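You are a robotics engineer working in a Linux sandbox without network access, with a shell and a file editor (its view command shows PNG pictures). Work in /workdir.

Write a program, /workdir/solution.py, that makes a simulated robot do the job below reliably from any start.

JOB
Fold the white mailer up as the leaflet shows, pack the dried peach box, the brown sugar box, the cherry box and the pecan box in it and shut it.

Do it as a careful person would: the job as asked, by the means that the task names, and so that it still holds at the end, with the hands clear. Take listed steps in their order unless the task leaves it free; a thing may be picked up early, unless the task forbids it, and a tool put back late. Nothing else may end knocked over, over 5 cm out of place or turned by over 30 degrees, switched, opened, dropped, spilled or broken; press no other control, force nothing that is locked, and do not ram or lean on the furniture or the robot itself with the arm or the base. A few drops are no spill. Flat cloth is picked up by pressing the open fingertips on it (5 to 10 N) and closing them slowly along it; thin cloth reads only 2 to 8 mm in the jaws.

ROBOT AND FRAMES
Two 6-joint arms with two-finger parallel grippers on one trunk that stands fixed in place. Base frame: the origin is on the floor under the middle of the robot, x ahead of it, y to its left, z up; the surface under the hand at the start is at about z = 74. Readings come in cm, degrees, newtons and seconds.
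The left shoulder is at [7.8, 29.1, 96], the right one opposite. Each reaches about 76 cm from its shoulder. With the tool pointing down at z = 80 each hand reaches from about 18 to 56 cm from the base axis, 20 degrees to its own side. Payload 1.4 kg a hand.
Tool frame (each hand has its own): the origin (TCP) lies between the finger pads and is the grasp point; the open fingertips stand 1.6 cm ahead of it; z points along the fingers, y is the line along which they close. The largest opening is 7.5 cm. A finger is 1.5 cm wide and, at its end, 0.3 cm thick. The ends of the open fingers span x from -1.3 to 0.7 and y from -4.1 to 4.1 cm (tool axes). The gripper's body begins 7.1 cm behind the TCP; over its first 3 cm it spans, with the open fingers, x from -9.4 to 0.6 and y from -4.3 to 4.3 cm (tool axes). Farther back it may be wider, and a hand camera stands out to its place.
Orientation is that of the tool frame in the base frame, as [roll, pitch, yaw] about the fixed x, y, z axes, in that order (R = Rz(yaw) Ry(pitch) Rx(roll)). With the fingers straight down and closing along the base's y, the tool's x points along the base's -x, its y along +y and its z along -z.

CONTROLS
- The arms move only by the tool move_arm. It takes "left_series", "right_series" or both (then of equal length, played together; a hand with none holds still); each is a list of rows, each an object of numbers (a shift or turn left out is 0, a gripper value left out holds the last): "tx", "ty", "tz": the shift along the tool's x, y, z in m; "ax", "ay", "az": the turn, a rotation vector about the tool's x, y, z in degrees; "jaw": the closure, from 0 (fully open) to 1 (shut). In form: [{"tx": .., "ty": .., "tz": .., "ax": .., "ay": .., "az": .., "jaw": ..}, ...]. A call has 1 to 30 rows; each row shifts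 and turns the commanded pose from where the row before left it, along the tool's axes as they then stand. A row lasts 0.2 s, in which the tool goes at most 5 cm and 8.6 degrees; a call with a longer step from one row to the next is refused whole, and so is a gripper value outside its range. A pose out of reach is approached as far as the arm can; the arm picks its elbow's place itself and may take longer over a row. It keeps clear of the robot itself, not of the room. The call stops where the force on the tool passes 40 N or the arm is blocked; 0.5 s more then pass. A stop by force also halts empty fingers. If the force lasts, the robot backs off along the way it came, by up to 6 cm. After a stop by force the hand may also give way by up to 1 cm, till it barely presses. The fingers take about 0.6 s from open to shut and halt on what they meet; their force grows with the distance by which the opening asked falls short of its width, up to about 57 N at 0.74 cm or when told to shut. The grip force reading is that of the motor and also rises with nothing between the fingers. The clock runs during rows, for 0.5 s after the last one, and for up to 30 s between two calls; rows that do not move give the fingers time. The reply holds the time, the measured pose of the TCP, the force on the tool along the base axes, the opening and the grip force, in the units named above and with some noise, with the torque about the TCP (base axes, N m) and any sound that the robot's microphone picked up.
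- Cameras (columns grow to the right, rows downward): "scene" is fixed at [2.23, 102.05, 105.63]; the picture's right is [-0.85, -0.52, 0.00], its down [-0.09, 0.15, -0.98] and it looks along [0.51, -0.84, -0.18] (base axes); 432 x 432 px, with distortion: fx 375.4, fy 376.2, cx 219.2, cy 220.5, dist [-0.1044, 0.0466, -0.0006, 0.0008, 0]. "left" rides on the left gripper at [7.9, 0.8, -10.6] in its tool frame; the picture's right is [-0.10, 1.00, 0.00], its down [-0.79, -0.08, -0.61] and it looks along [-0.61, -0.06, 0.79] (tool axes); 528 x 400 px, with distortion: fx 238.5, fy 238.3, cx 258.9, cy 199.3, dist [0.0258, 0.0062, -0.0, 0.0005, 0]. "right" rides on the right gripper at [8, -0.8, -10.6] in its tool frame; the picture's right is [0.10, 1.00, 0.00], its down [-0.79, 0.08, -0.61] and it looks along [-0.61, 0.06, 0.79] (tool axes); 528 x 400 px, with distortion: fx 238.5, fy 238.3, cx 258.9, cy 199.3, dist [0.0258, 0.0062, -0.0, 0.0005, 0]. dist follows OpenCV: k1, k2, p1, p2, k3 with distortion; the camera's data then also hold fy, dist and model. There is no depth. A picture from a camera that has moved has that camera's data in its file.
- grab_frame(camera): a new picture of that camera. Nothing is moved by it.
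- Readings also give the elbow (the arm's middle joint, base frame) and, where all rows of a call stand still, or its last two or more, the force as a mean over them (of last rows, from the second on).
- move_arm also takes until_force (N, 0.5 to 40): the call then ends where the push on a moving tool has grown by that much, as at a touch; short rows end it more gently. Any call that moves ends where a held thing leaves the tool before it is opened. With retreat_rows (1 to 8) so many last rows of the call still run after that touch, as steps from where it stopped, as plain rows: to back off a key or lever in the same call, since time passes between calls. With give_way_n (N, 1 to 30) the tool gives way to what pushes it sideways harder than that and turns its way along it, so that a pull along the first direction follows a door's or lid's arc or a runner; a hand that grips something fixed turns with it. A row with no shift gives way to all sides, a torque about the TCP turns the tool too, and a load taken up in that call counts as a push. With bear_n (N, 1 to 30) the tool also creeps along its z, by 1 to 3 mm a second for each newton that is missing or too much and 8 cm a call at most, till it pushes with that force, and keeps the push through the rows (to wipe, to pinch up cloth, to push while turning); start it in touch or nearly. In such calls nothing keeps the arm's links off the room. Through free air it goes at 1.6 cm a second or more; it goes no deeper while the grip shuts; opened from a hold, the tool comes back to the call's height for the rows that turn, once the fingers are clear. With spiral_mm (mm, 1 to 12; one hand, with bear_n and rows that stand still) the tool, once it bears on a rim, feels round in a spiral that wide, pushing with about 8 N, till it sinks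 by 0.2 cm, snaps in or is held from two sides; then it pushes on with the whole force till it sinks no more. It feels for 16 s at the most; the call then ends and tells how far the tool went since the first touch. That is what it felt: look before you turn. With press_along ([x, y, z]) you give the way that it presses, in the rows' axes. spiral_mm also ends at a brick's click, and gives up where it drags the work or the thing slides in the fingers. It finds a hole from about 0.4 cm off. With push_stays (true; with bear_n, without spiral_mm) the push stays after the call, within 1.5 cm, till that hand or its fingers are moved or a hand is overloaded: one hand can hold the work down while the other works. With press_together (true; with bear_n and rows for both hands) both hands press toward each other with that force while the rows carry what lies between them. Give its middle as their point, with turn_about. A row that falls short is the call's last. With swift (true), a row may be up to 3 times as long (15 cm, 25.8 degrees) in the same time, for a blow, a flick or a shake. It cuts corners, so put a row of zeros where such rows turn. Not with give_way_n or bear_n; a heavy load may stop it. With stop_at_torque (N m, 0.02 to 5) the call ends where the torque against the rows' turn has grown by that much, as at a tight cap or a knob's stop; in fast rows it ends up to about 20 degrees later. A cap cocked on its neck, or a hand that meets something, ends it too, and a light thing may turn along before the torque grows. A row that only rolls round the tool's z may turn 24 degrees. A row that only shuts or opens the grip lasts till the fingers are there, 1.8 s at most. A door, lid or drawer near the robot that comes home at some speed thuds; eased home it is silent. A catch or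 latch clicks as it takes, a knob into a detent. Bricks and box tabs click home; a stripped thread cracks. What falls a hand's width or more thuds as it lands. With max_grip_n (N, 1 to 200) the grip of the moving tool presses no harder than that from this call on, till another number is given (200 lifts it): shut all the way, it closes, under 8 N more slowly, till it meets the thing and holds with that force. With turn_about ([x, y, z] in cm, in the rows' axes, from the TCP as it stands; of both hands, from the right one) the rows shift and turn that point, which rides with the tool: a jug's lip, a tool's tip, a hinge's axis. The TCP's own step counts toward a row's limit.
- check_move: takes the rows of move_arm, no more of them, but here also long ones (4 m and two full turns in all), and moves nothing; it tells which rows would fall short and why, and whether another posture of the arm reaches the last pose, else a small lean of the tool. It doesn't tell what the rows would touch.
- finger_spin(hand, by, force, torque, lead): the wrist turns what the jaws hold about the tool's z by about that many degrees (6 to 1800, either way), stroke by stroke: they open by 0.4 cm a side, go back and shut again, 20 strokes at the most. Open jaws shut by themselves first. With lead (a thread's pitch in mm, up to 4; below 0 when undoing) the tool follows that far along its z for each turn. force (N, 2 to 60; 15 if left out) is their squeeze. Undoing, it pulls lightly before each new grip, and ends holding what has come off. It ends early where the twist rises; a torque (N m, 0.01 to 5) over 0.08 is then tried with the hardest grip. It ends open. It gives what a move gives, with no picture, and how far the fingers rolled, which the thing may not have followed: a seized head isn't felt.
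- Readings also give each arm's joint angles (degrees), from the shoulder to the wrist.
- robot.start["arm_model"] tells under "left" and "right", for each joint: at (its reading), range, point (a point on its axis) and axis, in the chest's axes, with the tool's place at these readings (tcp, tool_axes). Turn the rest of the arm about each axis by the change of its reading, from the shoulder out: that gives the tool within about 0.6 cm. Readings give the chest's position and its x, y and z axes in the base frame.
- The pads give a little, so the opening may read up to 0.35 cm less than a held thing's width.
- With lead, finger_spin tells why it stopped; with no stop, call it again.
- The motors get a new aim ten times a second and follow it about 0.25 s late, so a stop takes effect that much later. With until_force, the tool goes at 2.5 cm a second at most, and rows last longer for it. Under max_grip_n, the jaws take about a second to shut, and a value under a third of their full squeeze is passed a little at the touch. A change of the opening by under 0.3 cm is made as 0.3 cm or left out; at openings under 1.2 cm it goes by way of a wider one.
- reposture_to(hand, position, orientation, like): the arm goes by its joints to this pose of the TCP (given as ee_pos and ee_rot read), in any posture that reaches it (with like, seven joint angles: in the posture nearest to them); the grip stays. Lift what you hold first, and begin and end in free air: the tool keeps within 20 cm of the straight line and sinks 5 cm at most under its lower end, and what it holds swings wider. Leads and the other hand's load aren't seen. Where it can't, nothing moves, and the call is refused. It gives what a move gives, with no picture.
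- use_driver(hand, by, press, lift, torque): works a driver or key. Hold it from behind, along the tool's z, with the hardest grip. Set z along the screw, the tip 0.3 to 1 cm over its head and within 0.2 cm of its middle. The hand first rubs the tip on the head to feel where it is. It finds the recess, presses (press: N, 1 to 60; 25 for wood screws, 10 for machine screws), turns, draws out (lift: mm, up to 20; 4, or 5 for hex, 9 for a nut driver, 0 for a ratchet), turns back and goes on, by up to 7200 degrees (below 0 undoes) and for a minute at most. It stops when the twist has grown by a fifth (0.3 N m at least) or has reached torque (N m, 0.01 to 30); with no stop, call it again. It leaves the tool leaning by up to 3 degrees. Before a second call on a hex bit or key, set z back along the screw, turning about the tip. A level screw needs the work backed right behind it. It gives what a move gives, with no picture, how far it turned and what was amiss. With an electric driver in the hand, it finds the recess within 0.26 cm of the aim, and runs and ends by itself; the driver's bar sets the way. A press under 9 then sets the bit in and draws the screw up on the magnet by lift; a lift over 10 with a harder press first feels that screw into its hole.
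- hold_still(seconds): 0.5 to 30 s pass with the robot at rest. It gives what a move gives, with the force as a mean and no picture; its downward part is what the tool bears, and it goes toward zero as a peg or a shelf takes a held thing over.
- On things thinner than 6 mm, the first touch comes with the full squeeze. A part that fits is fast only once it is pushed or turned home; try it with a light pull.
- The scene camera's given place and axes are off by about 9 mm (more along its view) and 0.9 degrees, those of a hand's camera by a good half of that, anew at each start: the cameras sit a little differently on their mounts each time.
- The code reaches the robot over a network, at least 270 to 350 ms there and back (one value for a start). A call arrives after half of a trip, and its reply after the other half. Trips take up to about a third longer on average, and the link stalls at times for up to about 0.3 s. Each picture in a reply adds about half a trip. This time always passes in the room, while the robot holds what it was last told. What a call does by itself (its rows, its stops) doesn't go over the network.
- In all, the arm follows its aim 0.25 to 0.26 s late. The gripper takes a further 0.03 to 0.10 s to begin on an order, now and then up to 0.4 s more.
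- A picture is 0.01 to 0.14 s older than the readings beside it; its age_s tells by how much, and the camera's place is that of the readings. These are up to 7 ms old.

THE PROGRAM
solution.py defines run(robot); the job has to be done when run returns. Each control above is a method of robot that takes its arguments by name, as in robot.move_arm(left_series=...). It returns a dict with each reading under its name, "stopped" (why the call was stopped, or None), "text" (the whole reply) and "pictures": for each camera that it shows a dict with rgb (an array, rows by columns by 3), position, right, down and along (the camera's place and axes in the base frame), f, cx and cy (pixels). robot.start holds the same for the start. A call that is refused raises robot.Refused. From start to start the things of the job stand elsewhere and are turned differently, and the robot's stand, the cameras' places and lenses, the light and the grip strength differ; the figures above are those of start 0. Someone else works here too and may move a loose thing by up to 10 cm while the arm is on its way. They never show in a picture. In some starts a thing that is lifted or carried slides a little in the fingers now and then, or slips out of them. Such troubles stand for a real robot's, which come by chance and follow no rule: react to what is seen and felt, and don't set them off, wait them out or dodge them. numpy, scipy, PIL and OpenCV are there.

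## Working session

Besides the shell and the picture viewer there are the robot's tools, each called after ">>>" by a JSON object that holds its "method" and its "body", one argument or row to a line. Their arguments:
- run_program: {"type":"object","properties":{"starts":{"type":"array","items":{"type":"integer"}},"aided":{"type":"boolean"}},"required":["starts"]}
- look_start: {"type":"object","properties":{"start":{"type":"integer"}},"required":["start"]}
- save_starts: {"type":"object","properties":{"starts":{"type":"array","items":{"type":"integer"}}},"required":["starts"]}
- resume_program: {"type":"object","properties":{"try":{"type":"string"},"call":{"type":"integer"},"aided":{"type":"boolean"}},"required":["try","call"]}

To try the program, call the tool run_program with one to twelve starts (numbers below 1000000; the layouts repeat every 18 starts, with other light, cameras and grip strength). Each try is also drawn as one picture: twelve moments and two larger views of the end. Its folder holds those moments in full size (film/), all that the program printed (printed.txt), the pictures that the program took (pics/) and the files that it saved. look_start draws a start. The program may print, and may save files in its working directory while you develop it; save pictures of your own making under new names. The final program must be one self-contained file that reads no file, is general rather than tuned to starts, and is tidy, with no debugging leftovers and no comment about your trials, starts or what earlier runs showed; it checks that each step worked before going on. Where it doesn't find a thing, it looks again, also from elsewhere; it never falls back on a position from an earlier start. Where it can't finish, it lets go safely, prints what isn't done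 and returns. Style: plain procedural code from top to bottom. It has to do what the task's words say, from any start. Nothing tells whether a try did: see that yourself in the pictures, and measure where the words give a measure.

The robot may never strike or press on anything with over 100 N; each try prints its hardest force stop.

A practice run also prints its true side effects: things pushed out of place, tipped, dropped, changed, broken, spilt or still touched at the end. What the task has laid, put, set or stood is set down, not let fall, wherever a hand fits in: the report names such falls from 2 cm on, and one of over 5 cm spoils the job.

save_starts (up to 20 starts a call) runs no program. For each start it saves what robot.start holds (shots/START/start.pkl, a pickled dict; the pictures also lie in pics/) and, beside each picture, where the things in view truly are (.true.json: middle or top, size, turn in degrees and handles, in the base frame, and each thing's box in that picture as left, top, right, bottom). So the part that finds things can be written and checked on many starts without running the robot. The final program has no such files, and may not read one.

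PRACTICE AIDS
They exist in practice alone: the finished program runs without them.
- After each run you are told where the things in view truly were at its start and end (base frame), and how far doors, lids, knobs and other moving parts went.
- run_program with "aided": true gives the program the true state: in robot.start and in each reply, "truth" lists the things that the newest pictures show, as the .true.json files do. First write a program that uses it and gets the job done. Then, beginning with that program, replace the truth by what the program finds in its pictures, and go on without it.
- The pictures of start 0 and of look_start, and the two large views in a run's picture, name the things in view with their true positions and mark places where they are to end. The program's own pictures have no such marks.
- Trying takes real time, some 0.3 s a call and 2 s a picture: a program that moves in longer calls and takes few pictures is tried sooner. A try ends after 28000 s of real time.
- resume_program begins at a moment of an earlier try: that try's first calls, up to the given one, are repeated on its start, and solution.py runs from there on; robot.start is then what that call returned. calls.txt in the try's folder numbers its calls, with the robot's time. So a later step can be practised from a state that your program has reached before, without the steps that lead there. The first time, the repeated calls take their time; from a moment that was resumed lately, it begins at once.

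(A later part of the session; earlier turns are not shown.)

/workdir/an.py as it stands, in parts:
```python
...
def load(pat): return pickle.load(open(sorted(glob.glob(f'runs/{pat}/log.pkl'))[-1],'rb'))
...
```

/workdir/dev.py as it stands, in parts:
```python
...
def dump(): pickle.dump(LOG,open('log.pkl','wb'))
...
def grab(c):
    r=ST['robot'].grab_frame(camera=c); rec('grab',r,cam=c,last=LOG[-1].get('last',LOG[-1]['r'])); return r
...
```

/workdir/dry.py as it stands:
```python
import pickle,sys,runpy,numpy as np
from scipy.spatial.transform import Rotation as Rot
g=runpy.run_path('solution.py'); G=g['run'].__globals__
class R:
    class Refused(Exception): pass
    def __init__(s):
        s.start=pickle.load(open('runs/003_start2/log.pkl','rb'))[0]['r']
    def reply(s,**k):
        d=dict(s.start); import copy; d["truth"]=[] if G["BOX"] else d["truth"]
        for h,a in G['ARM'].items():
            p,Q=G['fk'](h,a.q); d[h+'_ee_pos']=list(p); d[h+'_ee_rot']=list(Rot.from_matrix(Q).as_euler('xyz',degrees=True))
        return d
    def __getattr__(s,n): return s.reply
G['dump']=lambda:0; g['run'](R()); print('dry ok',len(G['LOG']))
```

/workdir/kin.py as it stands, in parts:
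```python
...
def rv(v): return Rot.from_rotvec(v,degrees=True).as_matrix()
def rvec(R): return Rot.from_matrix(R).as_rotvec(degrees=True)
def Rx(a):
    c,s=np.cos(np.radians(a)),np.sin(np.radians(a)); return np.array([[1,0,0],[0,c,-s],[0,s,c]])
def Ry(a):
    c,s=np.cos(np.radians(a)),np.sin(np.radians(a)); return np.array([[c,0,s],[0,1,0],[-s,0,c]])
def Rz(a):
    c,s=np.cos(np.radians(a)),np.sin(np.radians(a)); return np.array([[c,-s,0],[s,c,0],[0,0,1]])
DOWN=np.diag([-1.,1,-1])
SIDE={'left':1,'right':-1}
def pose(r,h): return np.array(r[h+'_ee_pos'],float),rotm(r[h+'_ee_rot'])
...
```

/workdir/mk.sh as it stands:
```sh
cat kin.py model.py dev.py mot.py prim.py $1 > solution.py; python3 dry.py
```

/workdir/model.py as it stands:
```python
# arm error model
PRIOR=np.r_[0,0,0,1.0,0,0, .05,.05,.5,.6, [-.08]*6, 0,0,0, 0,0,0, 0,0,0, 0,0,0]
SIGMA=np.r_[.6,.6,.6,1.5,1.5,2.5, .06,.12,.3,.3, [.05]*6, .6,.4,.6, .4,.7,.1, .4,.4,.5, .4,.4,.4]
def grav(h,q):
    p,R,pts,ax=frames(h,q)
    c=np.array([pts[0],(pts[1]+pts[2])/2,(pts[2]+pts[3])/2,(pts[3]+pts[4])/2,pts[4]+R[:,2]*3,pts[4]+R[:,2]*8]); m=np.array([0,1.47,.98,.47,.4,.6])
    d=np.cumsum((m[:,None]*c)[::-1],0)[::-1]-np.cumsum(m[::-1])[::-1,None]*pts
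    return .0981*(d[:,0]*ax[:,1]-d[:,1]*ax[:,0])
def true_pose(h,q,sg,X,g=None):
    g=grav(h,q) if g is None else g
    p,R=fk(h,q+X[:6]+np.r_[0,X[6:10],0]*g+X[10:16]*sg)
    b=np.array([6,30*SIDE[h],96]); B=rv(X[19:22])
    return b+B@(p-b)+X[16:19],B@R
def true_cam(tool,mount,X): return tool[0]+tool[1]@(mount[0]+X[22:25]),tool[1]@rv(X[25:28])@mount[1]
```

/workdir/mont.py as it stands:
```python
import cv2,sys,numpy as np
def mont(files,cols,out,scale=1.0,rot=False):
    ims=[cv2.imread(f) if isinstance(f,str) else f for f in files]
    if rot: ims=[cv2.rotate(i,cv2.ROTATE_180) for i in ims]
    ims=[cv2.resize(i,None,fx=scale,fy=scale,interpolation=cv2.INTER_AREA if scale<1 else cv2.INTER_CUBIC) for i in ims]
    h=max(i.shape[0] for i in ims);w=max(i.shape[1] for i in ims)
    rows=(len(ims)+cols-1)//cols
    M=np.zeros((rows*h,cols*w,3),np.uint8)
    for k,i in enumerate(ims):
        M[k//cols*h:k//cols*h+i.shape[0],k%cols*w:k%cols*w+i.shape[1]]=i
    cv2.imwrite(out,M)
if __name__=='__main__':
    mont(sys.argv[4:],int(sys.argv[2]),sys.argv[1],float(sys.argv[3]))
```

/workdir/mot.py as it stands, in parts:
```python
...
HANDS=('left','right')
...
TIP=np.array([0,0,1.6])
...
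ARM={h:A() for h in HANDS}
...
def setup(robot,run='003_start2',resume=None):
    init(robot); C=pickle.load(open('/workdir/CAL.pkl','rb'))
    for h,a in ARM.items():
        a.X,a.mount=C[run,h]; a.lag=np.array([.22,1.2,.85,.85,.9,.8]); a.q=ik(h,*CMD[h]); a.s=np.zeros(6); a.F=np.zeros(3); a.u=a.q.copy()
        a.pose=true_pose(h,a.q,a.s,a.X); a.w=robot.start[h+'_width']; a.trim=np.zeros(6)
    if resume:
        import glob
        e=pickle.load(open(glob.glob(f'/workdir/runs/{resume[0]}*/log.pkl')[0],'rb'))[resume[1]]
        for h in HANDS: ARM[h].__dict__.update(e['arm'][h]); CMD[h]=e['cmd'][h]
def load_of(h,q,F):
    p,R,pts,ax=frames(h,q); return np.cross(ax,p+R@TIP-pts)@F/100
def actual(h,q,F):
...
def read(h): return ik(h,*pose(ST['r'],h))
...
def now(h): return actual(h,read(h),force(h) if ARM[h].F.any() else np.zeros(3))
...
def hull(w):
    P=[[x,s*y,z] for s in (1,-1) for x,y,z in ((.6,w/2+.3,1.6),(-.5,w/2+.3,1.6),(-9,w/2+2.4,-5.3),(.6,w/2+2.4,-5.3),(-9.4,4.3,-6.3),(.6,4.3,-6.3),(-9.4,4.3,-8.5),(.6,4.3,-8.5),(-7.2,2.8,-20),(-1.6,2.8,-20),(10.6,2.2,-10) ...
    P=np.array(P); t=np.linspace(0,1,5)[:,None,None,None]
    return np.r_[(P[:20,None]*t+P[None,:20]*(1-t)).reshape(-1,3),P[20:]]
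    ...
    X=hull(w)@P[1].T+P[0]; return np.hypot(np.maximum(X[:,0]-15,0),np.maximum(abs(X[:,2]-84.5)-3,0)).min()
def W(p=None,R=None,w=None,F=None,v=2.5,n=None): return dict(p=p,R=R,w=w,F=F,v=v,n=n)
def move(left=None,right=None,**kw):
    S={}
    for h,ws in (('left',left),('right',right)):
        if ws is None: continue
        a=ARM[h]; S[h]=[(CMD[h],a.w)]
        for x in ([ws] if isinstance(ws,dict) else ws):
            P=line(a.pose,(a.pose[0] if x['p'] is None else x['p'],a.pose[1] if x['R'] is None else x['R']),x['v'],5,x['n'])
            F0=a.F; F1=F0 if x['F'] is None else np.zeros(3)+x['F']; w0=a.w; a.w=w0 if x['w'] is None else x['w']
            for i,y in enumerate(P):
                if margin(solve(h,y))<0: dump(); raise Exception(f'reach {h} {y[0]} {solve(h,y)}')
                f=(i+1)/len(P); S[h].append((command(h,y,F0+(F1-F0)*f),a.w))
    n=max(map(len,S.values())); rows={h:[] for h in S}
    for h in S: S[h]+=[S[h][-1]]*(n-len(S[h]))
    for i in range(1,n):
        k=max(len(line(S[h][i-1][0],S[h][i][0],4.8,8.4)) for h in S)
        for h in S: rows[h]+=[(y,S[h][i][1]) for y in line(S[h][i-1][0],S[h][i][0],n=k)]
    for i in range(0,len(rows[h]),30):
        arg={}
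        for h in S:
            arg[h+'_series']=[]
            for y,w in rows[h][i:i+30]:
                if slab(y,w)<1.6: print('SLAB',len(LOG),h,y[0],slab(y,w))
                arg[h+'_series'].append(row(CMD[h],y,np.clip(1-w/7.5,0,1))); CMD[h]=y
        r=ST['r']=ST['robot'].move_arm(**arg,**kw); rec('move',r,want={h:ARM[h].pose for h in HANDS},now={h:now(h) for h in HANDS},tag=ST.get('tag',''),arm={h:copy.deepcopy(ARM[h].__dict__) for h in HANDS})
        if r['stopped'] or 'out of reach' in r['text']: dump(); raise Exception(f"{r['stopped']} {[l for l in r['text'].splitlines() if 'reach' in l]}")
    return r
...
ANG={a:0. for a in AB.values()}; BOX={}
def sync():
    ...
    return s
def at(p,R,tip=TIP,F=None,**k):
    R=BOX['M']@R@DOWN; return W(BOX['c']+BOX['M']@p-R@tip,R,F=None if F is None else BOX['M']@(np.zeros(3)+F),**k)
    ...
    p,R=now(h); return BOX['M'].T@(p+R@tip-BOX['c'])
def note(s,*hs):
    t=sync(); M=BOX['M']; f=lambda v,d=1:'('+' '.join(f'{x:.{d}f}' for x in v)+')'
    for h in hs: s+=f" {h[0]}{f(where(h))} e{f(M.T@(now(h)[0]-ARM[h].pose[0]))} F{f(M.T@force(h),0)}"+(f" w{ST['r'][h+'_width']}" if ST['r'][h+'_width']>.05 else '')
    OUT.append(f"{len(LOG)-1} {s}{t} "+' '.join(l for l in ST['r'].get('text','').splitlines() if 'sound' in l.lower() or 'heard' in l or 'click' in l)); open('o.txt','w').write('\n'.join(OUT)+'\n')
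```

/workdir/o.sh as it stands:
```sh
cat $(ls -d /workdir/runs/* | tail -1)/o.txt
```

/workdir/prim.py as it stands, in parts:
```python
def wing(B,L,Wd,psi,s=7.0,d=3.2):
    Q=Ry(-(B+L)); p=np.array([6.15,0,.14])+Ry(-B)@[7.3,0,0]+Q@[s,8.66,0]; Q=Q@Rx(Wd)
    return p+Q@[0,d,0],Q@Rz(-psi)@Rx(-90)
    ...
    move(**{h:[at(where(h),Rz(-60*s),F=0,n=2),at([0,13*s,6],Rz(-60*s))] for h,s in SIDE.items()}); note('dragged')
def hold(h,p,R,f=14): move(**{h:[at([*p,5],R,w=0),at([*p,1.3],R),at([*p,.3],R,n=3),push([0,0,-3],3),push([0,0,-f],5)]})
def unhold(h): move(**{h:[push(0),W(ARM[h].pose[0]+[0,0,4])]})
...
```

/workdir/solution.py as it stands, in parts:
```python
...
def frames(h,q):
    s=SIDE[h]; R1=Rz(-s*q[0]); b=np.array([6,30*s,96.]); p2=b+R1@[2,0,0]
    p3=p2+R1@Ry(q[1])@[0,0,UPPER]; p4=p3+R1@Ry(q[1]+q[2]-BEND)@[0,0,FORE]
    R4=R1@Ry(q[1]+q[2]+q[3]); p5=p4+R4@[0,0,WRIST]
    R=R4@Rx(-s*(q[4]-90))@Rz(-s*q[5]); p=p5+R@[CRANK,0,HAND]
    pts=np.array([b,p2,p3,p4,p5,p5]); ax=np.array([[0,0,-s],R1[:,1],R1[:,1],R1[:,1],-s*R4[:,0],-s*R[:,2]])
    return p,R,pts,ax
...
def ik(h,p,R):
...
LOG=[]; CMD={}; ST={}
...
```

>>> {"method": "resume_program", "body": {
  "try": "016_start2",
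  "call": 35,
  "aided": true
}}

```text
start 2: the program ran to its end; ended at 189 s after 36 calls; force stops 0; side effects: gift is still touched; picture: runs/020_start2/film.png
truly, at the start (base frame, cm): white mailer middle [39.0, 1.5, 74.1], turned -98.0 degrees; dried peach box middle [56.1, 38.4, 75.2], turned -106.0 degrees; white mailer inside top [39.4, 1.5, 74.3], turned -98.0 degrees; brown sugar box middle [49.1, -33.2, 75.2], turned 78.0 degrees; cherry box middle [35.1, 34.0, 75.0], turned 117.0 degrees; pecan box middle [29.1, -28.4, 75.0], turned 1.0 degrees; white mailer left front ear middle [31.1, 15.0, 74.1], turned to -0.0 degrees (shut 90.0, open 0.0); white mailer right front ear middle [27.8, -9.3, 74.1], turned to -0.0 degrees (shut 90.0, open 0.0); white mailer left outer wall middle [40.9, 14.9, 74.1], turned to 0.0 degrees (shut 90.0, open 0.0); white mailer left wall top middle [41.4, 18.8, 74.1], turned to 0.0 degrees (shut 90.0, open 0.0); white mailer front wall middle [29.4, 2.8, 74.1], turned to 0.0 degrees (shut 90.0, open 0.0); white mailer left inner wall middle [41.9, 22.7, 74.1], turned to 0.0 degrees (shut 90.0, open 0.0); white mailer right outer wall middle [37.2, -11.9, 74.1], turned to -0.0 degrees (shut 90.0, open 0.0); white mailer right wall top middle [36.7, -15.8, 74.1], turned to 0.0 degrees (shut 90.0, open 0.0); white mailer right inner wall middle [36.2, -19.7, 74.1], turned to 0.0 degrees (shut 90.0, open 0.0); white mailer left back ear middle [50.3, 12.4, 74.1], turned to 0.0 degrees (shut 90.0, open 0.0)
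truly, at the end (base frame, cm): white mailer middle [39.8, 1.2, 74.1], turned -101.0 degrees; dried peach box middle [56.1, 38.4, 75.2], turned -106.0 degrees; white mailer inside top [40.2, 1.1, 74.3], turned -101.0 degrees; brown sugar box middle [49.1, -33.2, 75.2], turned 78.0 degrees; cherry box middle [35.1, 34.0, 75.0], turned 117.0 degrees; pecan box middle [29.1, -28.4, 75.0], turned 1.0 degrees; white mailer front wall middle [33.0, 2.5, 77.7], turned to 77.1 degrees (shut 90.0, open 0.0); white mailer right outer wall middle [37.3, -12.1, 74.2], turned to 0.0 degrees (shut 90.0, open 0.0); white mailer right front ear middle [30.7, -9.6, 77.6], turned to -0.8 degrees (shut 90.0, open 0.0); white mailer left front ear middle [35.3, 14.5, 77.6], turned to 0.6 degrees (shut 90.0, open 0.0); white mailer back wall middle [49.5, -0.6, 74.1], turned to 0.0 degrees (shut 90.0, open 0.0); white mailer left outer wall middle [42.3, 14.5, 74.2], turned to 0.0 degrees (shut 90.0, open 0.0); white mailer right back ear middle [47.1, -12.6, 74.2], turned to 0.0 degrees (shut 90.0, open 0.0); white mailer left wall top middle [43.0, 18.4, 74.2], turned to 0.1 degrees (shut 90.0, open 0.0); white mailer left back ear middle [51.6, 11.5, 74.2], turned to 0.0 degrees (shut 90.0, open 0.0); white mailer right inner wall middle [35.9, -19.9, 74.2], turned to -0.0 degrees (shut 90.0, open 0.0)
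truly, parts that move: white mailer left front ear turns from 90 (shut) to 0 (open) degrees: -0 at the start, -8.3 to 4.1 on the way, 0.6 at the end; white mailer right front ear turns from 90 (shut) to 0 (open) degrees: -0 at the start, -8.3 to -0 on the way, -0.8 at the end; white mailer left outer wall turns from 90 (shut) to 0 (open) degrees: 0 at the start, 0 to 0.3 on the way, 0 at the end; white mailer left wall top turns from 90 (shut) to 0 (open) degrees: 0 at the start, 0 to 0.1 on the way, 0.1 at the end; white mailer front wall turns from 90 (shut) to 0 (open) degrees: 0 at the start, 0 to 139.5 on the way, 77.1 at the end; white mailer left inner wall turns from 90 (shut) to 0 (open) degrees: 0 at the start, 0 to 0 on the way, -0 at the end; white mailer right outer wall turns from 90 (shut) to 0 (open) degrees: -0 at the start, -0 to 0.3 on the way, 0 at the end; white mailer right wall top turns from 90 (shut) to 0 (open) degrees: 0 at the start, 0 to 0 on the way, 0 at the end
```

```bash
sh /workdir/o.sh
```

```text
5 ear120 l(-5.6 11.3 5.5) e(-1.9 3.3 0.5) F(1 -8 3) F=109 lfe=2 M[39.7, 1.3, 74.1] -10 t0 
6 free F=108 lfe=4 
7 ear150 l(-5.8 11.6 5.7) e(-1.2 5.0 1.1) F(-0 -11 2) F=107 lfe=2 M[39.8, 1.2, 74.1] -10 t0 
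8 free F=106 lfe=3 
11 touch l(-0.8 26.9 0.1) e(-0.8 1.7 -0.0) F(1 -8 -4) F=77 lfe=1 M[39.8, 1.2, 74.1] -11 t0 
12 pry l(-0.5 24.7 3.8) e(0.2 -1.6 -0.2) F(-1 -1 1) 
13 pry l(-0.9 22.0 8.1) e(-0.2 -2.0 -0.6) F(-1 -0 2) 
14 free 
16  
17 at l(0.5 25.4 0.2) e(-0.1 0.8 -0.1) F(1 -2 -0) 
18 O35 l(0.7 18.4 9.0) e(0.1 -1.2 0.4) F(-0 0 -0) 
19 O55 l(0.2 14.6 11.3) e(-0.4 -0.7 -0.1) F(-0 -1 -2) 
20 (75, 25, 25) l(0.1 10.8 12.6) e(-0.2 -0.4 -0.1) F(0 -1 -1) 
21 (92, 30, 20) l(-0.2 6.4 11.8) e(-0.4 -0.7 -0.5) F(-0 -1 -1) 
22 (92, 60, 10) l(-0.3 4.9 9.8) e(-0.5 -0.4 -0.6) F(-0 -0 -1) 
23 (92, 90, 0) l(-0.5 4.9 7.0) e(-0.7 0.4 -0.9) F(-0 -0 1) 
26 open l(-0.6 8.2 6.9) e(-0.8 0.5 -1.1) F(-0 -0 1) w6.53 
27 d110 l(-0.6 8.2 5.5) e(-0.9 0.5 -0.9) F(-0 -0 1) w6.03 
28 d130 l(-0.7 8.2 4.0) e(-0.9 0.3 -0.8) F(-0 0 1) w5.03 
29 d145 l(-0.4 8.3 3.3) e(-0.6 0.0 -0.5) F(0 0 0) w4.03 
30 d160 l(-0.2 8.7 2.6) e(-0.5 -0.1 -0.5) F(0 0 1) w2.83 
31 d170 l(-0.1 9.0 2.5) e(-0.3 -0.2 -0.4) F(0 0 0) w2.02 
32 d180 l(0.1 9.5 2.4) e(-0.2 -0.0 -0.4) F(-0 0 1) 
34 free 
```

```bash
cd /workdir; ls runs/020*/film runs/020*/pics/*.png; sed -n '38,48p' runs/020*/calls.txt; python3 -c "
import cv2;print(cv2.imread('runs/020_start2/film/00_0s.png').shape)"
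```

```text
runs/020_start2/pics/066_left.png
runs/020_start2/pics/072_left.png
runs/020_start2/pics/083_scene.png
runs/020_start2/pics/084_right.png
runs/020_start2/pics/093_scene.png
runs/020_start2/pics/095_left.png
runs/020_start2/pics/096_scene.png

runs/020_start2/film:
00_45s.png
01_59s.png
02_90s.png
03_106s.png
04_122s.png
05_130s.png
06_147s.png
07_155s.png
08_174s.png
09_184s.png
10_186s.png
11_189s.png
38 134.7 s move_arm
39 135.9 s move_arm
40 139.3 s move_arm
41 141.5 s move_arm
42 144.5 s move_arm
43 147.1 s move_arm
44 151.3 s move_arm
45 151.6 s grab_frame
46 155.2 s move_arm
47 156.8 s move_arm
48 158.4 s move_arm[ WARN:0@0.009] global loadsave.cpp:275 findDecoder imread_('runs/020_start2/film/00_0s.png'): can't open/read file: check file path/integrity
Traceback (most recent call last):
  File "<string>", line 2, in <module>
    import cv2;print(cv2.imread('runs/020_start2/film/00_0s.png').shape)
                     ^^^^^^^^^^^^^^^^^^^^^^^^^^^^^^^^^^^^^^^^^^^^^^^^^^
AttributeError: 'NoneType' object has no attribute 'shape'
```

```bash
cd /workdir; python3 - <<'E'
import cv2
from mont import mont
d='runs/020_start2/'
a=cv2.imread(d+'film/06_147s.png'); print(a.shape)
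h,w=a.shape[:2]
c=lambda f:cv2.resize(cv2.imread(d+f)[int(h*.3):int(h*.75),int(w*.3):int(w*.8)],(444,400),interpolation=cv2.INTER_CUBIC)
mont([c('film/06_147s.png'),c('film/07_155s.png'),d+'pics/066_left.png',d+'pics/084_right.png'],2,'v/a.png')
E
```

```text
(400, 640, 3)
```

View /workdir/v/a.png

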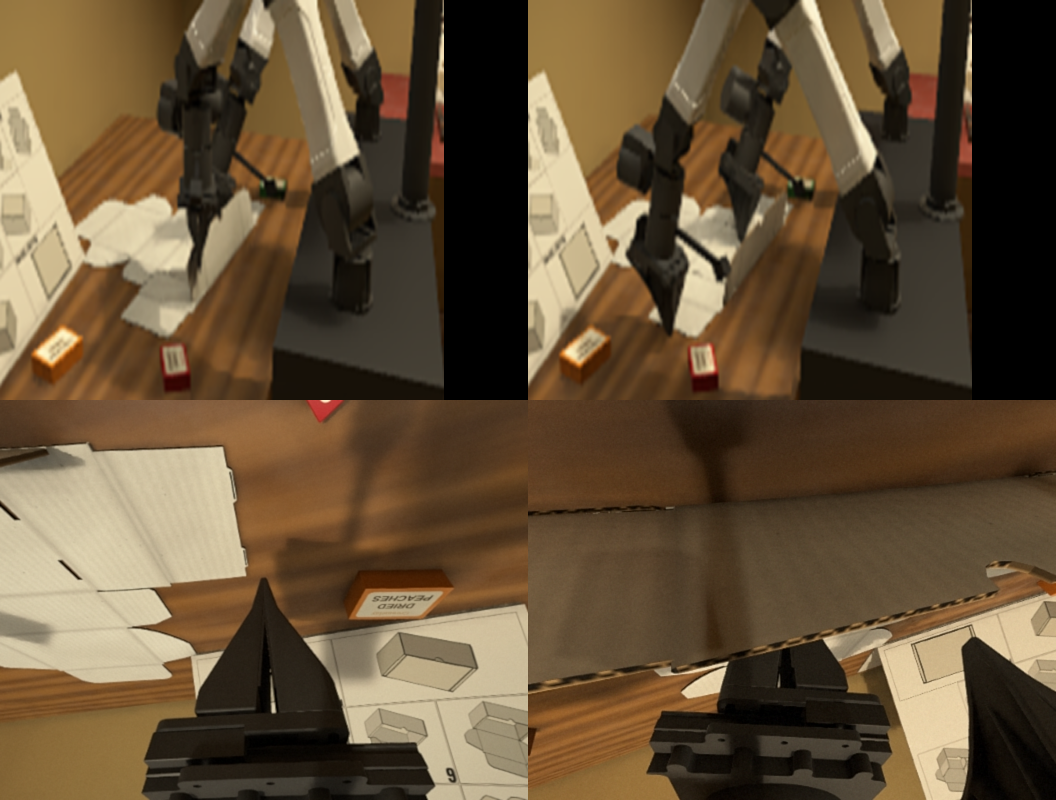

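```bash
cd /workdir; cat > e11.py <<'E'
def run(robot):
    setup(robot,resume=('019',17)); sync()
    unhold('right'); hold('right',(-2.5,0),Ry(-15)@Rx(30)@Rz(90),18); note('hold','right')
    def path(a,b,n): return [at(*wing(*k[:3],5),F=[k[3],0,k[4]],n=1) for k in np.linspace(a,b,n+1)[1:]]
    K=[(0,0,40,0,0),(30,5,40,-1.5,1.5),(60,5,30,-2,0),(90,0,25,-2,-3),(105,-15,25,-4,-8),(120,-35,25,-3,-10),(135,-55,25,-2,-10),(150,-75,25,-2,-12),(155,-80,25,-2,-20),(110,-45,25,0,-2),(80,-15,25,0,0),(80,-28,25,0,0)]
    for a,b in zip(K,K[1:]):
        move(left=path(a,b,6)); note(f'{b}','left')
        if b[0] in (90,155): grab('scene')
    p,R=wing(*K[-1][:3],5); move(left=[W(w=3,n=3),at(wing(*K[-1][:3],5,d=9)[0],R)]); note('free'); grab('scene'); move(left=W(n=1)); note('free')
    dump()
E
python3 - <<'E'
s=open('/workdir/mot.py').read()
s=s.replace("CMD[h]=e['cmd'][h]\n","CMD[h]=e['cmd'][h]\n        ST['r']=e['r']\n")
open('/workdir/mot.py','w').write(s)
E
sh mk.sh e11.py
```

```text
SLAB 2 right [20.79 -3.66 70.21] 1.3194862821567257
SLAB 2 right [19.92 -5.15 69.63] 0.9488523495166867
dry ok 19
```

```bash
cd /workdir; sed -i "s/^def hold(h,p,R,f=14)/def hold(h,p,R,f=14,lat=(0,0))/; s/push(\[0,0,-f\],5)/push([*lat,-f],5)/" prim.py; sed -i "s/Rz(90),18)/Rz(90),18,(3,1))/" e11.py; sh mk.sh e11.py
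```

```text
dry ok 19
```

>>> {"method": "resume_program", "body": {
  "try": "019_start2",
  "call": 17,
  "aided": true
}}

```text
start 2: the program ran to its end; ended at 81 s after 18 calls; force stops 0; side effects: gift is still touched; picture: runs/021_start2/film.png
truly, at the start (base frame, cm): white mailer middle [39.0, 1.5, 74.1], turned -98.0 degrees; dried peach box middle [56.1, 38.4, 75.2], turned -106.0 degrees; white mailer inside top [39.4, 1.5, 74.3], turned -98.0 degrees; brown sugar box middle [49.1, -33.2, 75.2], turned 78.0 degrees; cherry box middle [35.1, 34.0, 75.0], turned 117.0 degrees; pecan box middle [29.1, -28.4, 75.0], turned 1.0 degrees; white mailer left front ear middle [31.1, 15.0, 74.1], turned to -0.0 degrees (shut 90.0, open 0.0); white mailer right front ear middle [27.8, -9.3, 74.1], turned to -0.0 degrees (shut 90.0, open 0.0); white mailer left outer wall middle [40.9, 14.9, 74.1], turned to 0.0 degrees (shut 90.0, open 0.0); white mailer left wall top middle [41.4, 18.8, 74.1], turned to 0.0 degrees (shut 90.0, open 0.0); white mailer front wall middle [29.4, 2.8, 74.1], turned to 0.0 degrees (shut 90.0, open 0.0); white mailer left inner wall middle [41.9, 22.7, 74.1], turned to 0.0 degrees (shut 90.0, open 0.0); white mailer right outer wall middle [37.2, -11.9, 74.1], turned to -0.0 degrees (shut 90.0, open 0.0); white mailer right wall top middle [36.7, -15.8, 74.1], turned to 0.0 degrees (shut 90.0, open 0.0); white mailer right inner wall middle [36.2, -19.7, 74.1], turned to 0.0 degrees (shut 90.0, open 0.0); white mailer left back ear middle [50.3, 12.4, 74.1], turned to 0.0 degrees (shut 90.0, open 0.0)
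truly, at the end (base frame, cm): white mailer middle [30.5, 4.7, 74.1], turned -91.0 degrees; dried peach box middle [56.1, 38.4, 75.2], turned -106.0 degrees; white mailer inside top [30.9, 4.7, 74.3], turned -91.0 degrees; brown sugar box middle [49.1, -33.2, 75.2], turned 78.0 degrees; cherry box middle [35.1, 34.0, 75.0], turned 117.0 degrees; pecan box middle [29.1, -28.4, 75.0], turned 1.0 degrees; white mailer front wall middle [20.7, 4.8, 74.2], turned to 0.0 degrees (shut 90.0, open 0.0); white mailer left lid wing middle [41.5, 15.7, 86.3], turned to 20.6 degrees (shut 90.0, open 0.0); white mailer back wall middle [37.2, 4.6, 77.8], turned to 81.0 degrees (shut 90.0, open 0.0); white mailer right outer wall middle [30.2, -8.8, 74.1], turned to 0.0 degrees (shut 90.0, open 0.0); white mailer right front ear middle [20.6, -7.4, 74.2], turned to 0.0 degrees (shut 90.0, open 0.0); white mailer left back ear middle [38.9, 16.3, 77.4], turned to -35.0 degrees (shut 90.0, open 0.0); white mailer right back ear middle [38.5, -7.2, 77.4], turned to -35.0 degrees (shut 90.0, open 0.0); white mailer left front ear middle [21.0, 17.1, 74.2], turned to 0.0 degrees (shut 90.0, open 0.0); white mailer left outer wall middle [30.7, 18.2, 74.1], turned to -0.0 degrees (shut 90.0, open 0.0); white mailer right wall top middle [30.2, -12.8, 74.2], turned to 0.1 degrees (shut 90.0, open 0.0)
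truly, parts that move: white mailer left front ear turns from 90 (shut) to 0 (open) degrees: -0 at the start, -0 to -0 on the way, 0 at the end; white mailer right front ear turns from 90 (shut) to 0 (open) degrees: -0 at the start, -0 to -0 on the way, 0 at the end; white mailer left outer wall turns from 90 (shut) to 0 (open) degrees: 0 at the start, 0 to 0 on the way, -0 at the end; white mailer left wall top turns from 90 (shut) to 0 (open) degrees: 0 at the start, 0 to 0.1 on the way, 0.1 at the end; white mailer front wall turns from 90 (shut) to 0 (open) degrees: 0 at the start, 0 to 0 on the way, 0 at the end; white mailer left inner wall turns from 90 (shut) to 0 (open) degrees: 0 at the start, 0 to 0 on the way, 0 at the end; white mailer right outer wall turns from 90 (shut) to 0 (open) degrees: -0 at the start, -0 to 0.1 on the way, 0 at the end; white mailer right wall top turns from 90 (shut) to 0 (open) degrees: 0 at the start, 0 to 0.1 on the way, 0.1 at the end
```

```bash
sh /workdir/o.sh
```

```text
2 hold r(-3.0 -0.9 0.3) e(-0.4 -0.6 -0.0) F(5 3 -23) B=0 L=-0 T=1 M[30.4, 4.6, 74.1] -1 t0 
3 (30, 5, 40, -1.5, 1.5) l(16.7 10.9 9.5) e(-0.3 -0.2 -0.1) F(-1 -0 1) w0.2 B=33 L=2 lW=39 
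4 (60, 5, 30, -2, 0) l(11.1 11.4 13.2) e(-0.2 -0.1 -0.3) F(-1 0 1) w0.2 B=63 L=0 lW=30 
5 (90, 0, 25, -2, -3) l(4.6 11.5 13.9) e(-0.2 -0.1 -0.5) F(-3 1 -1) w0.2 B=94 L=-4 lW=26 
7 (105, -15, 25, -4, -8) l(2.6 11.5 13.6) e(-0.2 -0.1 -0.6) F(-5 1 -5) w0.2 B=106 L=-15 lW=25 
8 (120, -35, 25, -3, -10) l(1.4 11.5 13.0) e(-0.4 0.0 -0.5) F(-5 3 -6) w0.2 B=122 L=-36 lW=26 M[30.4, 4.7, 74.1] -1 t0 
9 (135, -55, 25, -2, -10) l(0.9 11.6 12.1) e(0.0 -0.0 -0.3) F(-3 2 -7) w0.2 B=134 L=-53 lW=25 
10 (150, -75, 25, -2, -12) l(0.4 11.4 11.2) e(0.1 -0.1 0.2) F(-3 2 -14) w0.23 B=145 L=-67 lbe=-21 lW=24 rbe=-21 
11 (155, -80, 25, -2, -20) l(-0.3 11.4 9.8) e(-0.3 -0.2 -0.5) F(-4 3 -19) w0.2 B=157 L=-82 lbe=-61 lW=25 rbe=-61 
13 (110, -45, 25, 0, -2) l(5.5 11.6 13.7) e(0.1 0.0 -0.2) F(-1 1 -1) w0.2 B=107 L=-40 lbe=-35 rbe=-35 
14 (80, -15, 25, 0, 0) l(8.7 11.5 13.9) e(-0.3 -0.1 -0.3) F(1 -0 0) w0.2 B=83 L=-18 M[30.5, 4.7, 74.1] -1 t0 
15 (80, -28, 25, 0, 0) l(10.3 11.5 13.4) e(-0.3 -0.1 -0.3) F(-0 0 -0) w0.2 B=81 L=-29 
16 free lW=21 
18 free 
```

```bash
cd /workdir; python3 - <<'E'
s=open('/workdir/mot.py').read()
a=s.index('def at(p'); b=s.index('def note(')
s=s[:a]+'''def flip(h): return np.diag([1.,SIDE[h],1])
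def at(h,p,R,tip=TIP,F=None,**k):
    S=flip(h); M=BOX['M']@S; R=M@R@DOWN@S; return W(BOX['c']+M@p-R@S@tip,R,F=None if F is None else M@(np.zeros(3)+F),**k)
def push(h,F,n=3): return W(F=BOX['M']@flip(h)@(np.zeros(3)+F),n=n)
def where(h,tip=TIP):
    p,R=now(h); return flip(h)@BOX['M'].T@(p+R@flip(h)@tip-BOX['c'])
def do(h,*ws): return move(**{h:list(ws)})
def other(h): return 'left' if h=='right' else 'right'
'''+s[b:]
s=s.replace("e{f(M.T@(now","e{f(flip(h)@M.T@(now").replace("F{f(M.T@force","F{f(flip(h)@M.T@force")
s=s.replace("for h in HANDS})\n        if r['stopped']","for h in HANDS},ang=dict(ANG))\n        if r['stopped']").replace("        ST['r']=e['r']\n","        ST['r']=e['r']; ANG.update(e.get('ang',{}))\n")
open('/workdir/mot.py','w').write(s)
E
cat > prim.py <<'E'
UP=np.array([0,0,1.])
def wing(B,L,Wd,psi,s=7.0,d=3.2):
    Q=Ry(-(B+L)); p=np.array([6.15,0,.14])+Ry(-B)@[7.3,0,0]+Q@[s,8.66,0]; Q=Q@Rx(Wd)
    return p+Q@[0,d,0],Q@Rz(-psi)@Rx(-90)
def chain(O,d,r,x=0): return np.array([x,9.83,.14])+Rx(O)@[0,7.3,0]+Rx(O+d/2)@[0,.69,0]+Rx(O+d)@[0,r,-.14]
def rise(h,dz): return W(ARM[h].pose[0]+dz*UP)
def drag(c,yaw):
    R=Rz(-70); P=np.array([-2,13,.3])
    move(**{h:[at(h,P+9*UP,R,w=0),at(h,P+UP,R),at(h,P,R,n=3),push(h,-6*UP,4)] for h in SIDE})
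    aim=np.array([*c,74.]),Rz(yaw); cc,MM=BOX['c'],BOX['M']
    for it in range(3):
        d=aim[0]-BOX['c']; Q=aim[1]@BOX['M'].T
        if np.linalg.norm(d)<.5 and abs(rvec(Q)[2])<1.5: break
        cc=cc+d; MM=Q@MM; BOX.update(c=cc,M=MM)
        move(**{h:at(h,P,R,n=8,F=flip(h)@MM.T@d/np.linalg.norm(d)*3.5+[0,0,-6]) for h in SIDE}); note('drag')
    move(**{h:[at(h,where(h),R,F=0,n=2),at(h,P+9*UP,R)] for h in SIDE}); note('dragged')
def hold(h,p,R,f=14,lat=(0,0),z=5): do(h,at(h,[*p,z],R,w=0),at(h,[*p,1.3],R),at(h,[*p,.3],R,n=3),push(h,[0,0,-3],3),push(h,[*lat,-f],5))
def unhold(h,z=4): do(h,push(h,0),rise(h,z))
def pry(h,edge,inward,R,tip,r,top,f=5,lift=2):
    edge=np.array([*edge,0.]); u=np.array([*inward,0.]); z=UP; ax=np.cross(z,u)
    do(h,at(h,edge-1.3*u+4*z,R,tip,w=0),at(h,edge-1.3*u+1*z,R,tip),at(h,edge-1.3*u,R,tip,n=3),push(h,-2*z,2),at(h,edge,R,tip,n=3,F=3*u-.5*z),push(h,7*u-1*z),push(h,7*u-3*z,2)); note('touch',h)
    p0=where(h,tip); p0[2]=0
    do(h,*[at(h,p0+r*u-rv(ax*a)@u*r,R,tip,F=rv(ax*a)@(f*u+min(a/10,1)*lift*z),n=1) for a in np.linspace(0,top,11)]); note('pry',h)
    p=where(h,tip); do(h,at(h,p,R,tip,F=0,n=2),at(h,edge-2*u+p[2]*z,R,tip)); note('free')
def back_wall(h):
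    o=other(h)
    hold(o,(15,3),Rx(-30)@Ry(-10))
    R=Ry(-15); do(h,at(h,[20,17,6],R)); grab(h)
    pry(h,(20.3,15.1),(0,-1),R,(.5,-.25,1.6),6.45,45,5,2.5)
    unhold(o); hold(o,(-2.5,0),Ry(-15)@Rx(-30)@Rz(-90),17,(3,-1))
    p,R=wing(0,0,40,5)
    do(h,at(h,p+[0,5,3],R,w=5),at(h,p+[0,4,.4],R),at(h,p+[0,0,.4],R,n=4)); note('scoop',h)
    do(h,at(h,p,R,w=0,n=5)); note('grip',h); grab(h)
    K=[(0,0,40,0,0),(30,5,40,-1.5,1.5),(60,5,30,-2,0),(90,0,20,-2,-3),(105,-15,15,-4,-7),(120,-35,15,-4,-9),(135,-55,15,-3,-10),(149,-75,15,-2,-12),(110,-45,10,0,-2),(80,-28,5,0,0)]
    for a,b in zip(K,K[1:]):
        do(h,*[at(h,*wing(*k[:3],5),F=[k[3],0,k[4]],n=1) for k in np.linspace(a,b,7)[1:]])
        if b[0]==149: note(f'{b}',h)
    do(h,W(w=3,n=3),at(h,*wing(*K[-1][:3],5,d=9))); note('free')
    unhold(o,9); move(**{h:at(h,[4,18,14],Rx(-30)@Rz(-20)),o:at(o,[-2,13,10],Rz(-70))})
def front_wall(h):
    o=other(h); R=Rx(-15)@Rz(-90); tip=(.3,.25,1.6); Y=-2.5
    do(h,at(h,[-14.7,10,9],R))
    hold(o,(2.2,6.5),Rx(-40)@Rz(-90),17,(-3,0),9); grab(o)
    pry(h,(-13.43,Y),(1,0),R,tip,7.28,38,8,3)
    R=Ry(-12)@R; a0=max(ANG['F'],10); arc=lambda a,r,y:np.array([-6.15,y,.14])+Ry(a)@[-r,0,-.14]; tip=(.3,.55,.3)
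    do(h,at(h,arc(a0,8.5,Y),R,tip),at(h,arc(a0,7.28,Y),R,tip,n=2),push(h,[5,0,0]),*[at(h,arc(a,7.28,Y),R,tip,F=Ry(a)@[5,0,min(3,(a-a0)*.3)],n=1) for a in np.linspace(a0,75,12)]); note('stage2',h)
    do(h,at(h,arc(50,7.6,Y),R,tip,F=0,n=3),at(h,arc(25,8.5,Y),R,tip)); note('free')
    Y=6; tip=(.3,.25,1.6); P=lambda a,f,r=5.6:at(h,arc(a,r,Y),Ry(min(0,max(a-110,-18)))@Rx(-25)@Rz(-90),tip,F=Ry(a)@[0,0,f],n=1)
    do(h,at(h,arc(25,8.5,Y),R,tip),P(20,0,7),P(30,1,6.3),*[P(a,3) for a in range(40,136,8)],P(140,7),P(146,11),W(n=2)); note('over',h)
    do(h,P(135,3),*[P(a,0) for a in range(125,50,-12)],at(h,[-11,Y+3,10],R,tip)); note('free')
def ears(h,front=(False,True)):
    for fr in front:
        S=np.diag([1 if fr else -1,1,1.]); A=ANG['F' if fr else 'B'] or 80
        def P(e,f,b=4.3):
            R=Rx(-12)@Rz(78-.5*max(e,0)) if fr else Ry(-15*np.cos(np.radians(min(e,90))))@Rx(-25)@Rz(70)
            return at(h,S@(np.array([-6.15,9.5,.14])+Ry(A)@(np.array([-3.8,0,0])+Rx(e)@[0,b,-.3])),R,(.5,0,1.6),F=S@Ry(A)@Rx(e)@[0,0,f])
        x=P(-40,0,5.5); do(h,W(x['p']+BOX['M']@flip(h)@[0,5,6],x['R'],w=0),W(x['p']+BOX['M']@flip(h)@[0,4,0]),x); grab(h)
        do(h,*[P(e,min(1.5,max(e,0)/10)) for e in range(-25,146,10)],W(n=1)); note('ear',h)
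        do(h,*[P(e,0) for e in range(130,49,-16)]); do(h,rise(h,6),at(h,[-2,18,11],Rx(-15)@Rz(70))); note('free')
def side(h):
    R=Ry(-15); do(h,at(h,[0,27,7],R)); grab(h)
    pry(h,(0,24.88),(0,-1),R,(.5,-.25,1.6),13,35,4,1)
    grab(h); do(h,W(n=1)); note('')
    O,d=ANG[h[0]+'O'],ANG[h[0]+'t']+ANG[h[0]+'I']; R=Rx(-25)@Ry(-15); tip=(0,-.75,-.7); E=chain(O,d,7.06); E[2]=max(E[2],2.6)
    do(h,at(h,E+[0,2,0],R,tip),at(h,E,R,tip,n=2)); note('at',h)
    for O2 in (35,55):
        do(h,*[at(h,chain(o,max(d,25),7.06),R,tip,F=Rx(o)@[0,-2,1.2],n=1) for o in np.linspace(O,O2,6)[1:]]); O=O2; note(f'O{O2}',h)
    K=[(55,25,25),(75,25,25),(92,30,20),(92,60,10),(92,90,0)]
    for a,b in zip(K,K[1:]):
        do(h,*[at(h,chain(o,d,4.8),Rx(-t)@Ry(-15),(.3,-.2,1.6),F=Rx(o+d)@[0,0,1.2 if o<90 else 2.5],n=1) for o,d,t in np.linspace(a,b,5)[1:]]); note(f'{b}',h)
    grab('scene'); grab(h); R=Ry(-15)
    do(h,*[at(h,chain(92,90,4.8),R,(.3,-w/2-.2,1.6),w=w,n=1) for w in (1.5,2.5,3.5,4.5,5.5,6.5)]); note('open',h)
    for d,w in ((110,6),(130,5),(145,4),(160,2.8),(170,2),(180,0)):
        do(h,at(h,chain(90,d,4.8),R,(.3,-max(w,1)/2,1.6),w=w,F=[0,0,2.5*np.cos(np.radians(90+d))],n=3)); note(f'd{d}',h)
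    grab('scene')
    do(h,W(w=3,n=3),rise(h,8)); grab(h); do(h,W(n=1)); note('free')
E
cat > e12.py <<'E'
def run(robot):
    setup(robot); grab('scene'); sync()
    drag((30,4),0); back_wall('left'); drag((40,3),0); front_wall('left'); ears('left'); side('left')
    dump()
E
sh mk.sh e12.py
```

```text
Traceback (most recent call last):
  File "/workdir/dry.py", line 14, in <module>
    G['dump']=lambda:0; g['run'](R()); print('dry ok',len(G['LOG']))
                        ~~~~~~~~^^^^^
  File "solution.py", line 274, in run
    drag((30,4),0); back_wall('left'); drag((40,3),0); front_wall('left'); ears('left'); side('left')
                    ~~~~~~~~~^^^^^^^^
  File "solution.py", line 233, in back_wall
    do(h,W(w=3,n=3),at(h,*wing(*K[-1][:3],5,d=9))); note('free')
    ~~^^^^^^^^^^^^^^^^^^^^^^^^^^^^^^^^^^^^^^^^^^^^
  File "solution.py", line 190, in do
    def do(h,*ws): return move(**{h:list(ws)})
                          ~~~~^^^^^^^^^^^^^^^^
  File "solution.py", line 152, in move
    if margin(solve(h,y))<0: dump(); raise Exception(f'reach {h} {y[0]} {solve(h,y)}')
                                     ^^^^^^^^^^^^^^^^^^^^^^^^^^^^^^^^^^^^^^^^^^^^^^^^^
Exception: reach left [41.22 21.29 87.42] [ -11.62   53.95   84.61   96.12   11.92 -108.86]
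```

```bash
cd /workdir; sed -i "s/(110,-45,10,0,-2),(80,-28,5,0,0)/(110,-45,15,0,-2),(80,-28,15,0,0)/" prim.py; sed -i "s/if margin(solve(h,y))<0: dump(); raise Exception(f'reach {h} {y\[0\]} {solve(h,y)}')/if margin(solve(h,y))<2: print('REACH',len(LOG),h,y[0],solve(h,y))/" mot.py; sh mk.sh e12.py
```

```text
dry ok 80
```

>>> {"method": "run_program", "body": {
  "starts": [2],
  "aided": true
}}

```text
start 2: the program crashed; ended at 13 s after 5 calls; force stops 0; side effects: gift left side is still touched; picture: runs/022_start2/film.png
truly, at the start (base frame, cm): white mailer middle [39.0, 1.5, 74.1], turned -98.0 degrees; dried peach box middle [56.1, 38.4, 75.2], turned -106.0 degrees; white mailer inside top [39.4, 1.5, 74.3], turned -98.0 degrees; brown sugar box middle [49.1, -33.2, 75.2], turned 78.0 degrees; cherry box middle [35.1, 34.0, 75.0], turned 117.0 degrees; pecan box middle [29.1, -28.4, 75.0], turned 1.0 degrees; white mailer left front ear middle [31.1, 15.0, 74.1], turned to -0.0 degrees (shut 90.0, open 0.0); white mailer right front ear middle [27.8, -9.3, 74.1], turned to -0.0 degrees (shut 90.0, open 0.0); white mailer left outer wall middle [40.9, 14.9, 74.1], turned to 0.0 degrees (shut 90.0, open 0.0); white mailer left wall top middle [41.4, 18.8, 74.1], turned to 0.0 degrees (shut 90.0, open 0.0); white mailer front wall middle [29.4, 2.8, 74.1], turned to 0.0 degrees (shut 90.0, open 0.0); white mailer left inner wall middle [41.9, 22.7, 74.1], turned to 0.0 degrees (shut 90.0, open 0.0); white mailer right outer wall middle [37.2, -11.9, 74.1], turned to -0.0 degrees (shut 90.0, open 0.0); white mailer right wall top middle [36.7, -15.8, 74.1], turned to 0.0 degrees (shut 90.0, open 0.0); white mailer right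 inner wall middle [36.2, -19.7, 74.1], turned to 0.0 degrees (shut 90.0, open 0.0); white mailer left back ear middle [50.3, 12.4, 74.1], turned to 0.0 degrees (shut 90.0, open 0.0)
truly, at the end (base frame, cm): white mailer middle [29.9, 4.1, 74.2], turned -90.0 degrees; dried peach box middle [56.1, 38.4, 75.2], turned -106.0 degrees; white mailer inside top [30.3, 4.1, 74.3], turned -90.0 degrees; brown sugar box middle [49.1, -33.2, 75.2], turned 78.0 degrees; cherry box middle [35.1, 34.0, 75.0], turned 117.0 degrees; pecan box middle [29.1, -28.4, 75.0], turned 1.0 degrees; white mailer right outer wall middle [29.8, -9.4, 74.2], turned to -0.0 degrees (shut 90.0, open 0.0); white mailer left outer wall middle [29.9, 17.6, 74.1], turned to -0.0 degrees (shut 90.0, open 0.0); white mailer left front ear middle [20.3, 16.5, 74.2], turned to 0.0 degrees (shut 90.0, open 0.0); white mailer right wall top middle [29.8, -13.3, 74.2], turned to 0.2 degrees (shut 90.0, open 0.0); white mailer left wall top middle [29.9, 21.6, 74.2], turned to 0.1 degrees (shut 90.0, open 0.0); white mailer right front ear middle [20.1, -8.1, 74.2], turned to 0.0 degrees (shut 90.0, open 0.0); white mailer right inner wall middle [29.8, -17.3, 74.2], turned to 0.0 degrees (shut 90.0, open 0.0); white mailer left inner wall middle [30.0, 25.6, 74.2], turned to 0.0 degrees (shut 90.0, open 0.0); white mailer right back ear middle [39.5, -8.2, 74.2], turned to 0.0 degrees (shut 90.0, open 0.0); white mailer front wall middle [20.1, 4.2, 74.2], turned to 0.0 degrees (shut 90.0, open 0.0)
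truly, parts that move: white mailer left front ear turns from 90 (shut) to 0 (open) degrees: -0 at the start, -0 to -0 on the way, 0 at the end; white mailer right front ear turns from 90 (shut) to 0 (open) degrees: -0 at the start, -0 to -0 on the way, 0 at the end; white mailer left outer wall turns from 90 (shut) to 0 (open) degrees: 0 at the start, 0 to 0 on the way, -0 at the end; white mailer left wall top turns from 90 (shut) to 0 (open) degrees: 0 at the start, 0 to 0.1 on the way, 0.1 at the end; white mailer front wall turns from 90 (shut) to 0 (open) degrees: 0 at the start, 0 to 0 on the way, 0 at the end; white mailer left inner wall turns from 90 (shut) to 0 (open) degrees: 0 at the start, 0 to 0 on the way, 0 at the end; white mailer right outer wall turns from 90 (shut) to 0 (open) degrees: -0 at the start, -0 to -0 on the way, -0 at the end; white mailer right wall top turns from 90 (shut) to 0 (open) degrees: 0 at the start, 0 to 0.2 on the way, 0.2 at the end
Traceback (most recent call last):
  File "solution.py", line 274, in run
    drag((30,4),0); back_wall('left'); drag((40,3),0); front_wall('left'); ears('left'); side('left')
    ~~~~^^^^^^^^^^
  File "solution.py", line 211, in drag
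    move(**{h:[at(h,where(h),R,F=0,n=2),at(h,P+9*UP,R)] for h in SIDE}); note('dragged')
    ~~~~^^^^^^^^^^^^^^^^^^^^^^^^^^^^^^^^^^^^^^^^^^^^^^^^^^^^^^^^^^^^^^^
  File "solution.py", line 167, in move
    if r['stopped'] or 'out of reach' in r['text']: dump(); raise Exception(f"{r['stopped']} {[l for l in r['text'].splitlines() if 'reach' in l]}")
                                                            ^^^^^^^^^^^^^^^^^^^^^^^^^^^^^^^^^^^^^^^^^^^^^^^^^^^^^^^^^^^^^^^^^^^^^^^^^^^^^^^^^^^^^^^^
Exception: None ['left hand out of reach, approached as far as the arm can: row 2 (row 2: the arm would meet the other arm; short by 0.8 cm and 3.0 degrees)', 'right hand out of reach, approached as far as the arm can: row 2 (row 2: the arm would meet the other arm; short by 0.7 cm and 2.0 degrees)']
```

```bash
sh /workdir/o.sh
```

```text
3 drag M[31.3, 3.8, 74.1] -4 t0 
4 drag M[29.9, 4.1, 74.2] 0 t0 
```

```bash
cd /workdir; python3 - <<'E'
s=open('/workdir/mot.py').read()
s=s.replace("def W(p=None","""def balls(h,P,w):
    pts=frames(h,ik(h,*P))[2]; t=np.linspace(0,1,9)[:,None]; d=pts[4]-pts[3]; ax=frames(h,ik(h,*P))[3]
    X=np.r_[hull(w)@P[1].T+P[0]]; Y=np.r_[pts[2]+t*(pts[3]-pts[2]),pts[3]+t[::4]*d,pts[4]+SIDE[h]*ax[4]*7*t[::4]]
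    return np.r_[X,Y],np.r_[np.zeros(len(X)),np.full(len(Y),3.3)]
def apart(a,b):
    from scipy.spatial.distance import cdist
    return (cdist(a[0],b[0])-a[1][:,None]-b[1]).min()
def W(p=None""")
s=s.replace("    for i in range(0,len(rows[h]),30):\n","""    if ST.get('dry'):
        g=[apart(*[balls(k,*(rows[k][i] if k in S else (CMD[k],ARM[k].w))) for k in HANDS]) for i in range(len(rows[h]))]
        if min(g)<2.5: print('ARMS',len(LOG),np.argmin(g),len(g),round(min(g),1))
    for i in range(0,len(rows[h]),30):
""")
open('/workdir/mot.py','w').write(s)
E
sed -i "s/^G\['dump'\]/G['ST']['dry']=1; G['dump']/" dry.py; sh mk.sh e12.py;  python3 - <<'E'
import runpy,pickle
G=runpy.run_path('/workdir/solution.py')
L=pickle.load(open('/workdir/runs/022_start2/log.pkl','rb'))
for e in L[2:]: print(G['apart'](*[G['balls'](h,e['cmd'][h],0) for h in ('left','right')]),e['cmd']['left'][0],e['cmd']['right'][0],e['r']['left_ee_pos'],e['r']['right_ee_pos'])
E
```

```text
ARMS 3 7 8 2.4
ARMS 4 1 6 1.0
ARMS 5 0 29 1.9
ARMS 29 19 23 1.9
ARMS 30 0 8 1.8
ARMS 35 18 21 0.2
ARMS 36 1 12 0.1
ARMS 38 10 20 1.2
dry ok 80
3.6866878372699663 [37.1  14.18 73.62] [ 33.29 -10.49  73.65] [38.52, 14.11, 75.76] [34.51, -10.41, 75.66]
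2.4082287260145616 [24.35 17.49 75.48] [24.43 -7.97 75.2 ] [27.42, 16.46, 75.87] [26.56, -7.71, 75.89]
2.2119627969644817 [22.3  17.32 75.59] [23.98 -9.08 75.31] [24.81, 16.6, 75.89] [25.85, -7.76, 75.89]
1.9208889794946344 [28.44 16.77 85.83] [27.97 -8.1  85.91] [24.96, 16.63, 75.9] [25.94, -7.59, 75.97]
```

```bash
cd /workdir; sed -i "s/P=np.array(\[-2,13,.3\])/P=np.array([-1,19.5,.3])/; s/at(o,\[-2,13,10\],Rz(-70))/at(o,[-2,19,10],Rz(-70))/; s/hold(o,(2.2,6.5),Rx(-40)/hold(o,(2.2,7),Rx(-45)/; s/R=Rx(-15)@Rz(-90); tip=(.3,.25,1.6); Y=-2.5/R=Rx(-22)@Rz(-90); tip=(.4,.25,1.6); Y=2.2/" prim.py; sh mk.sh e12.py
```

```text
dry ok 80
```

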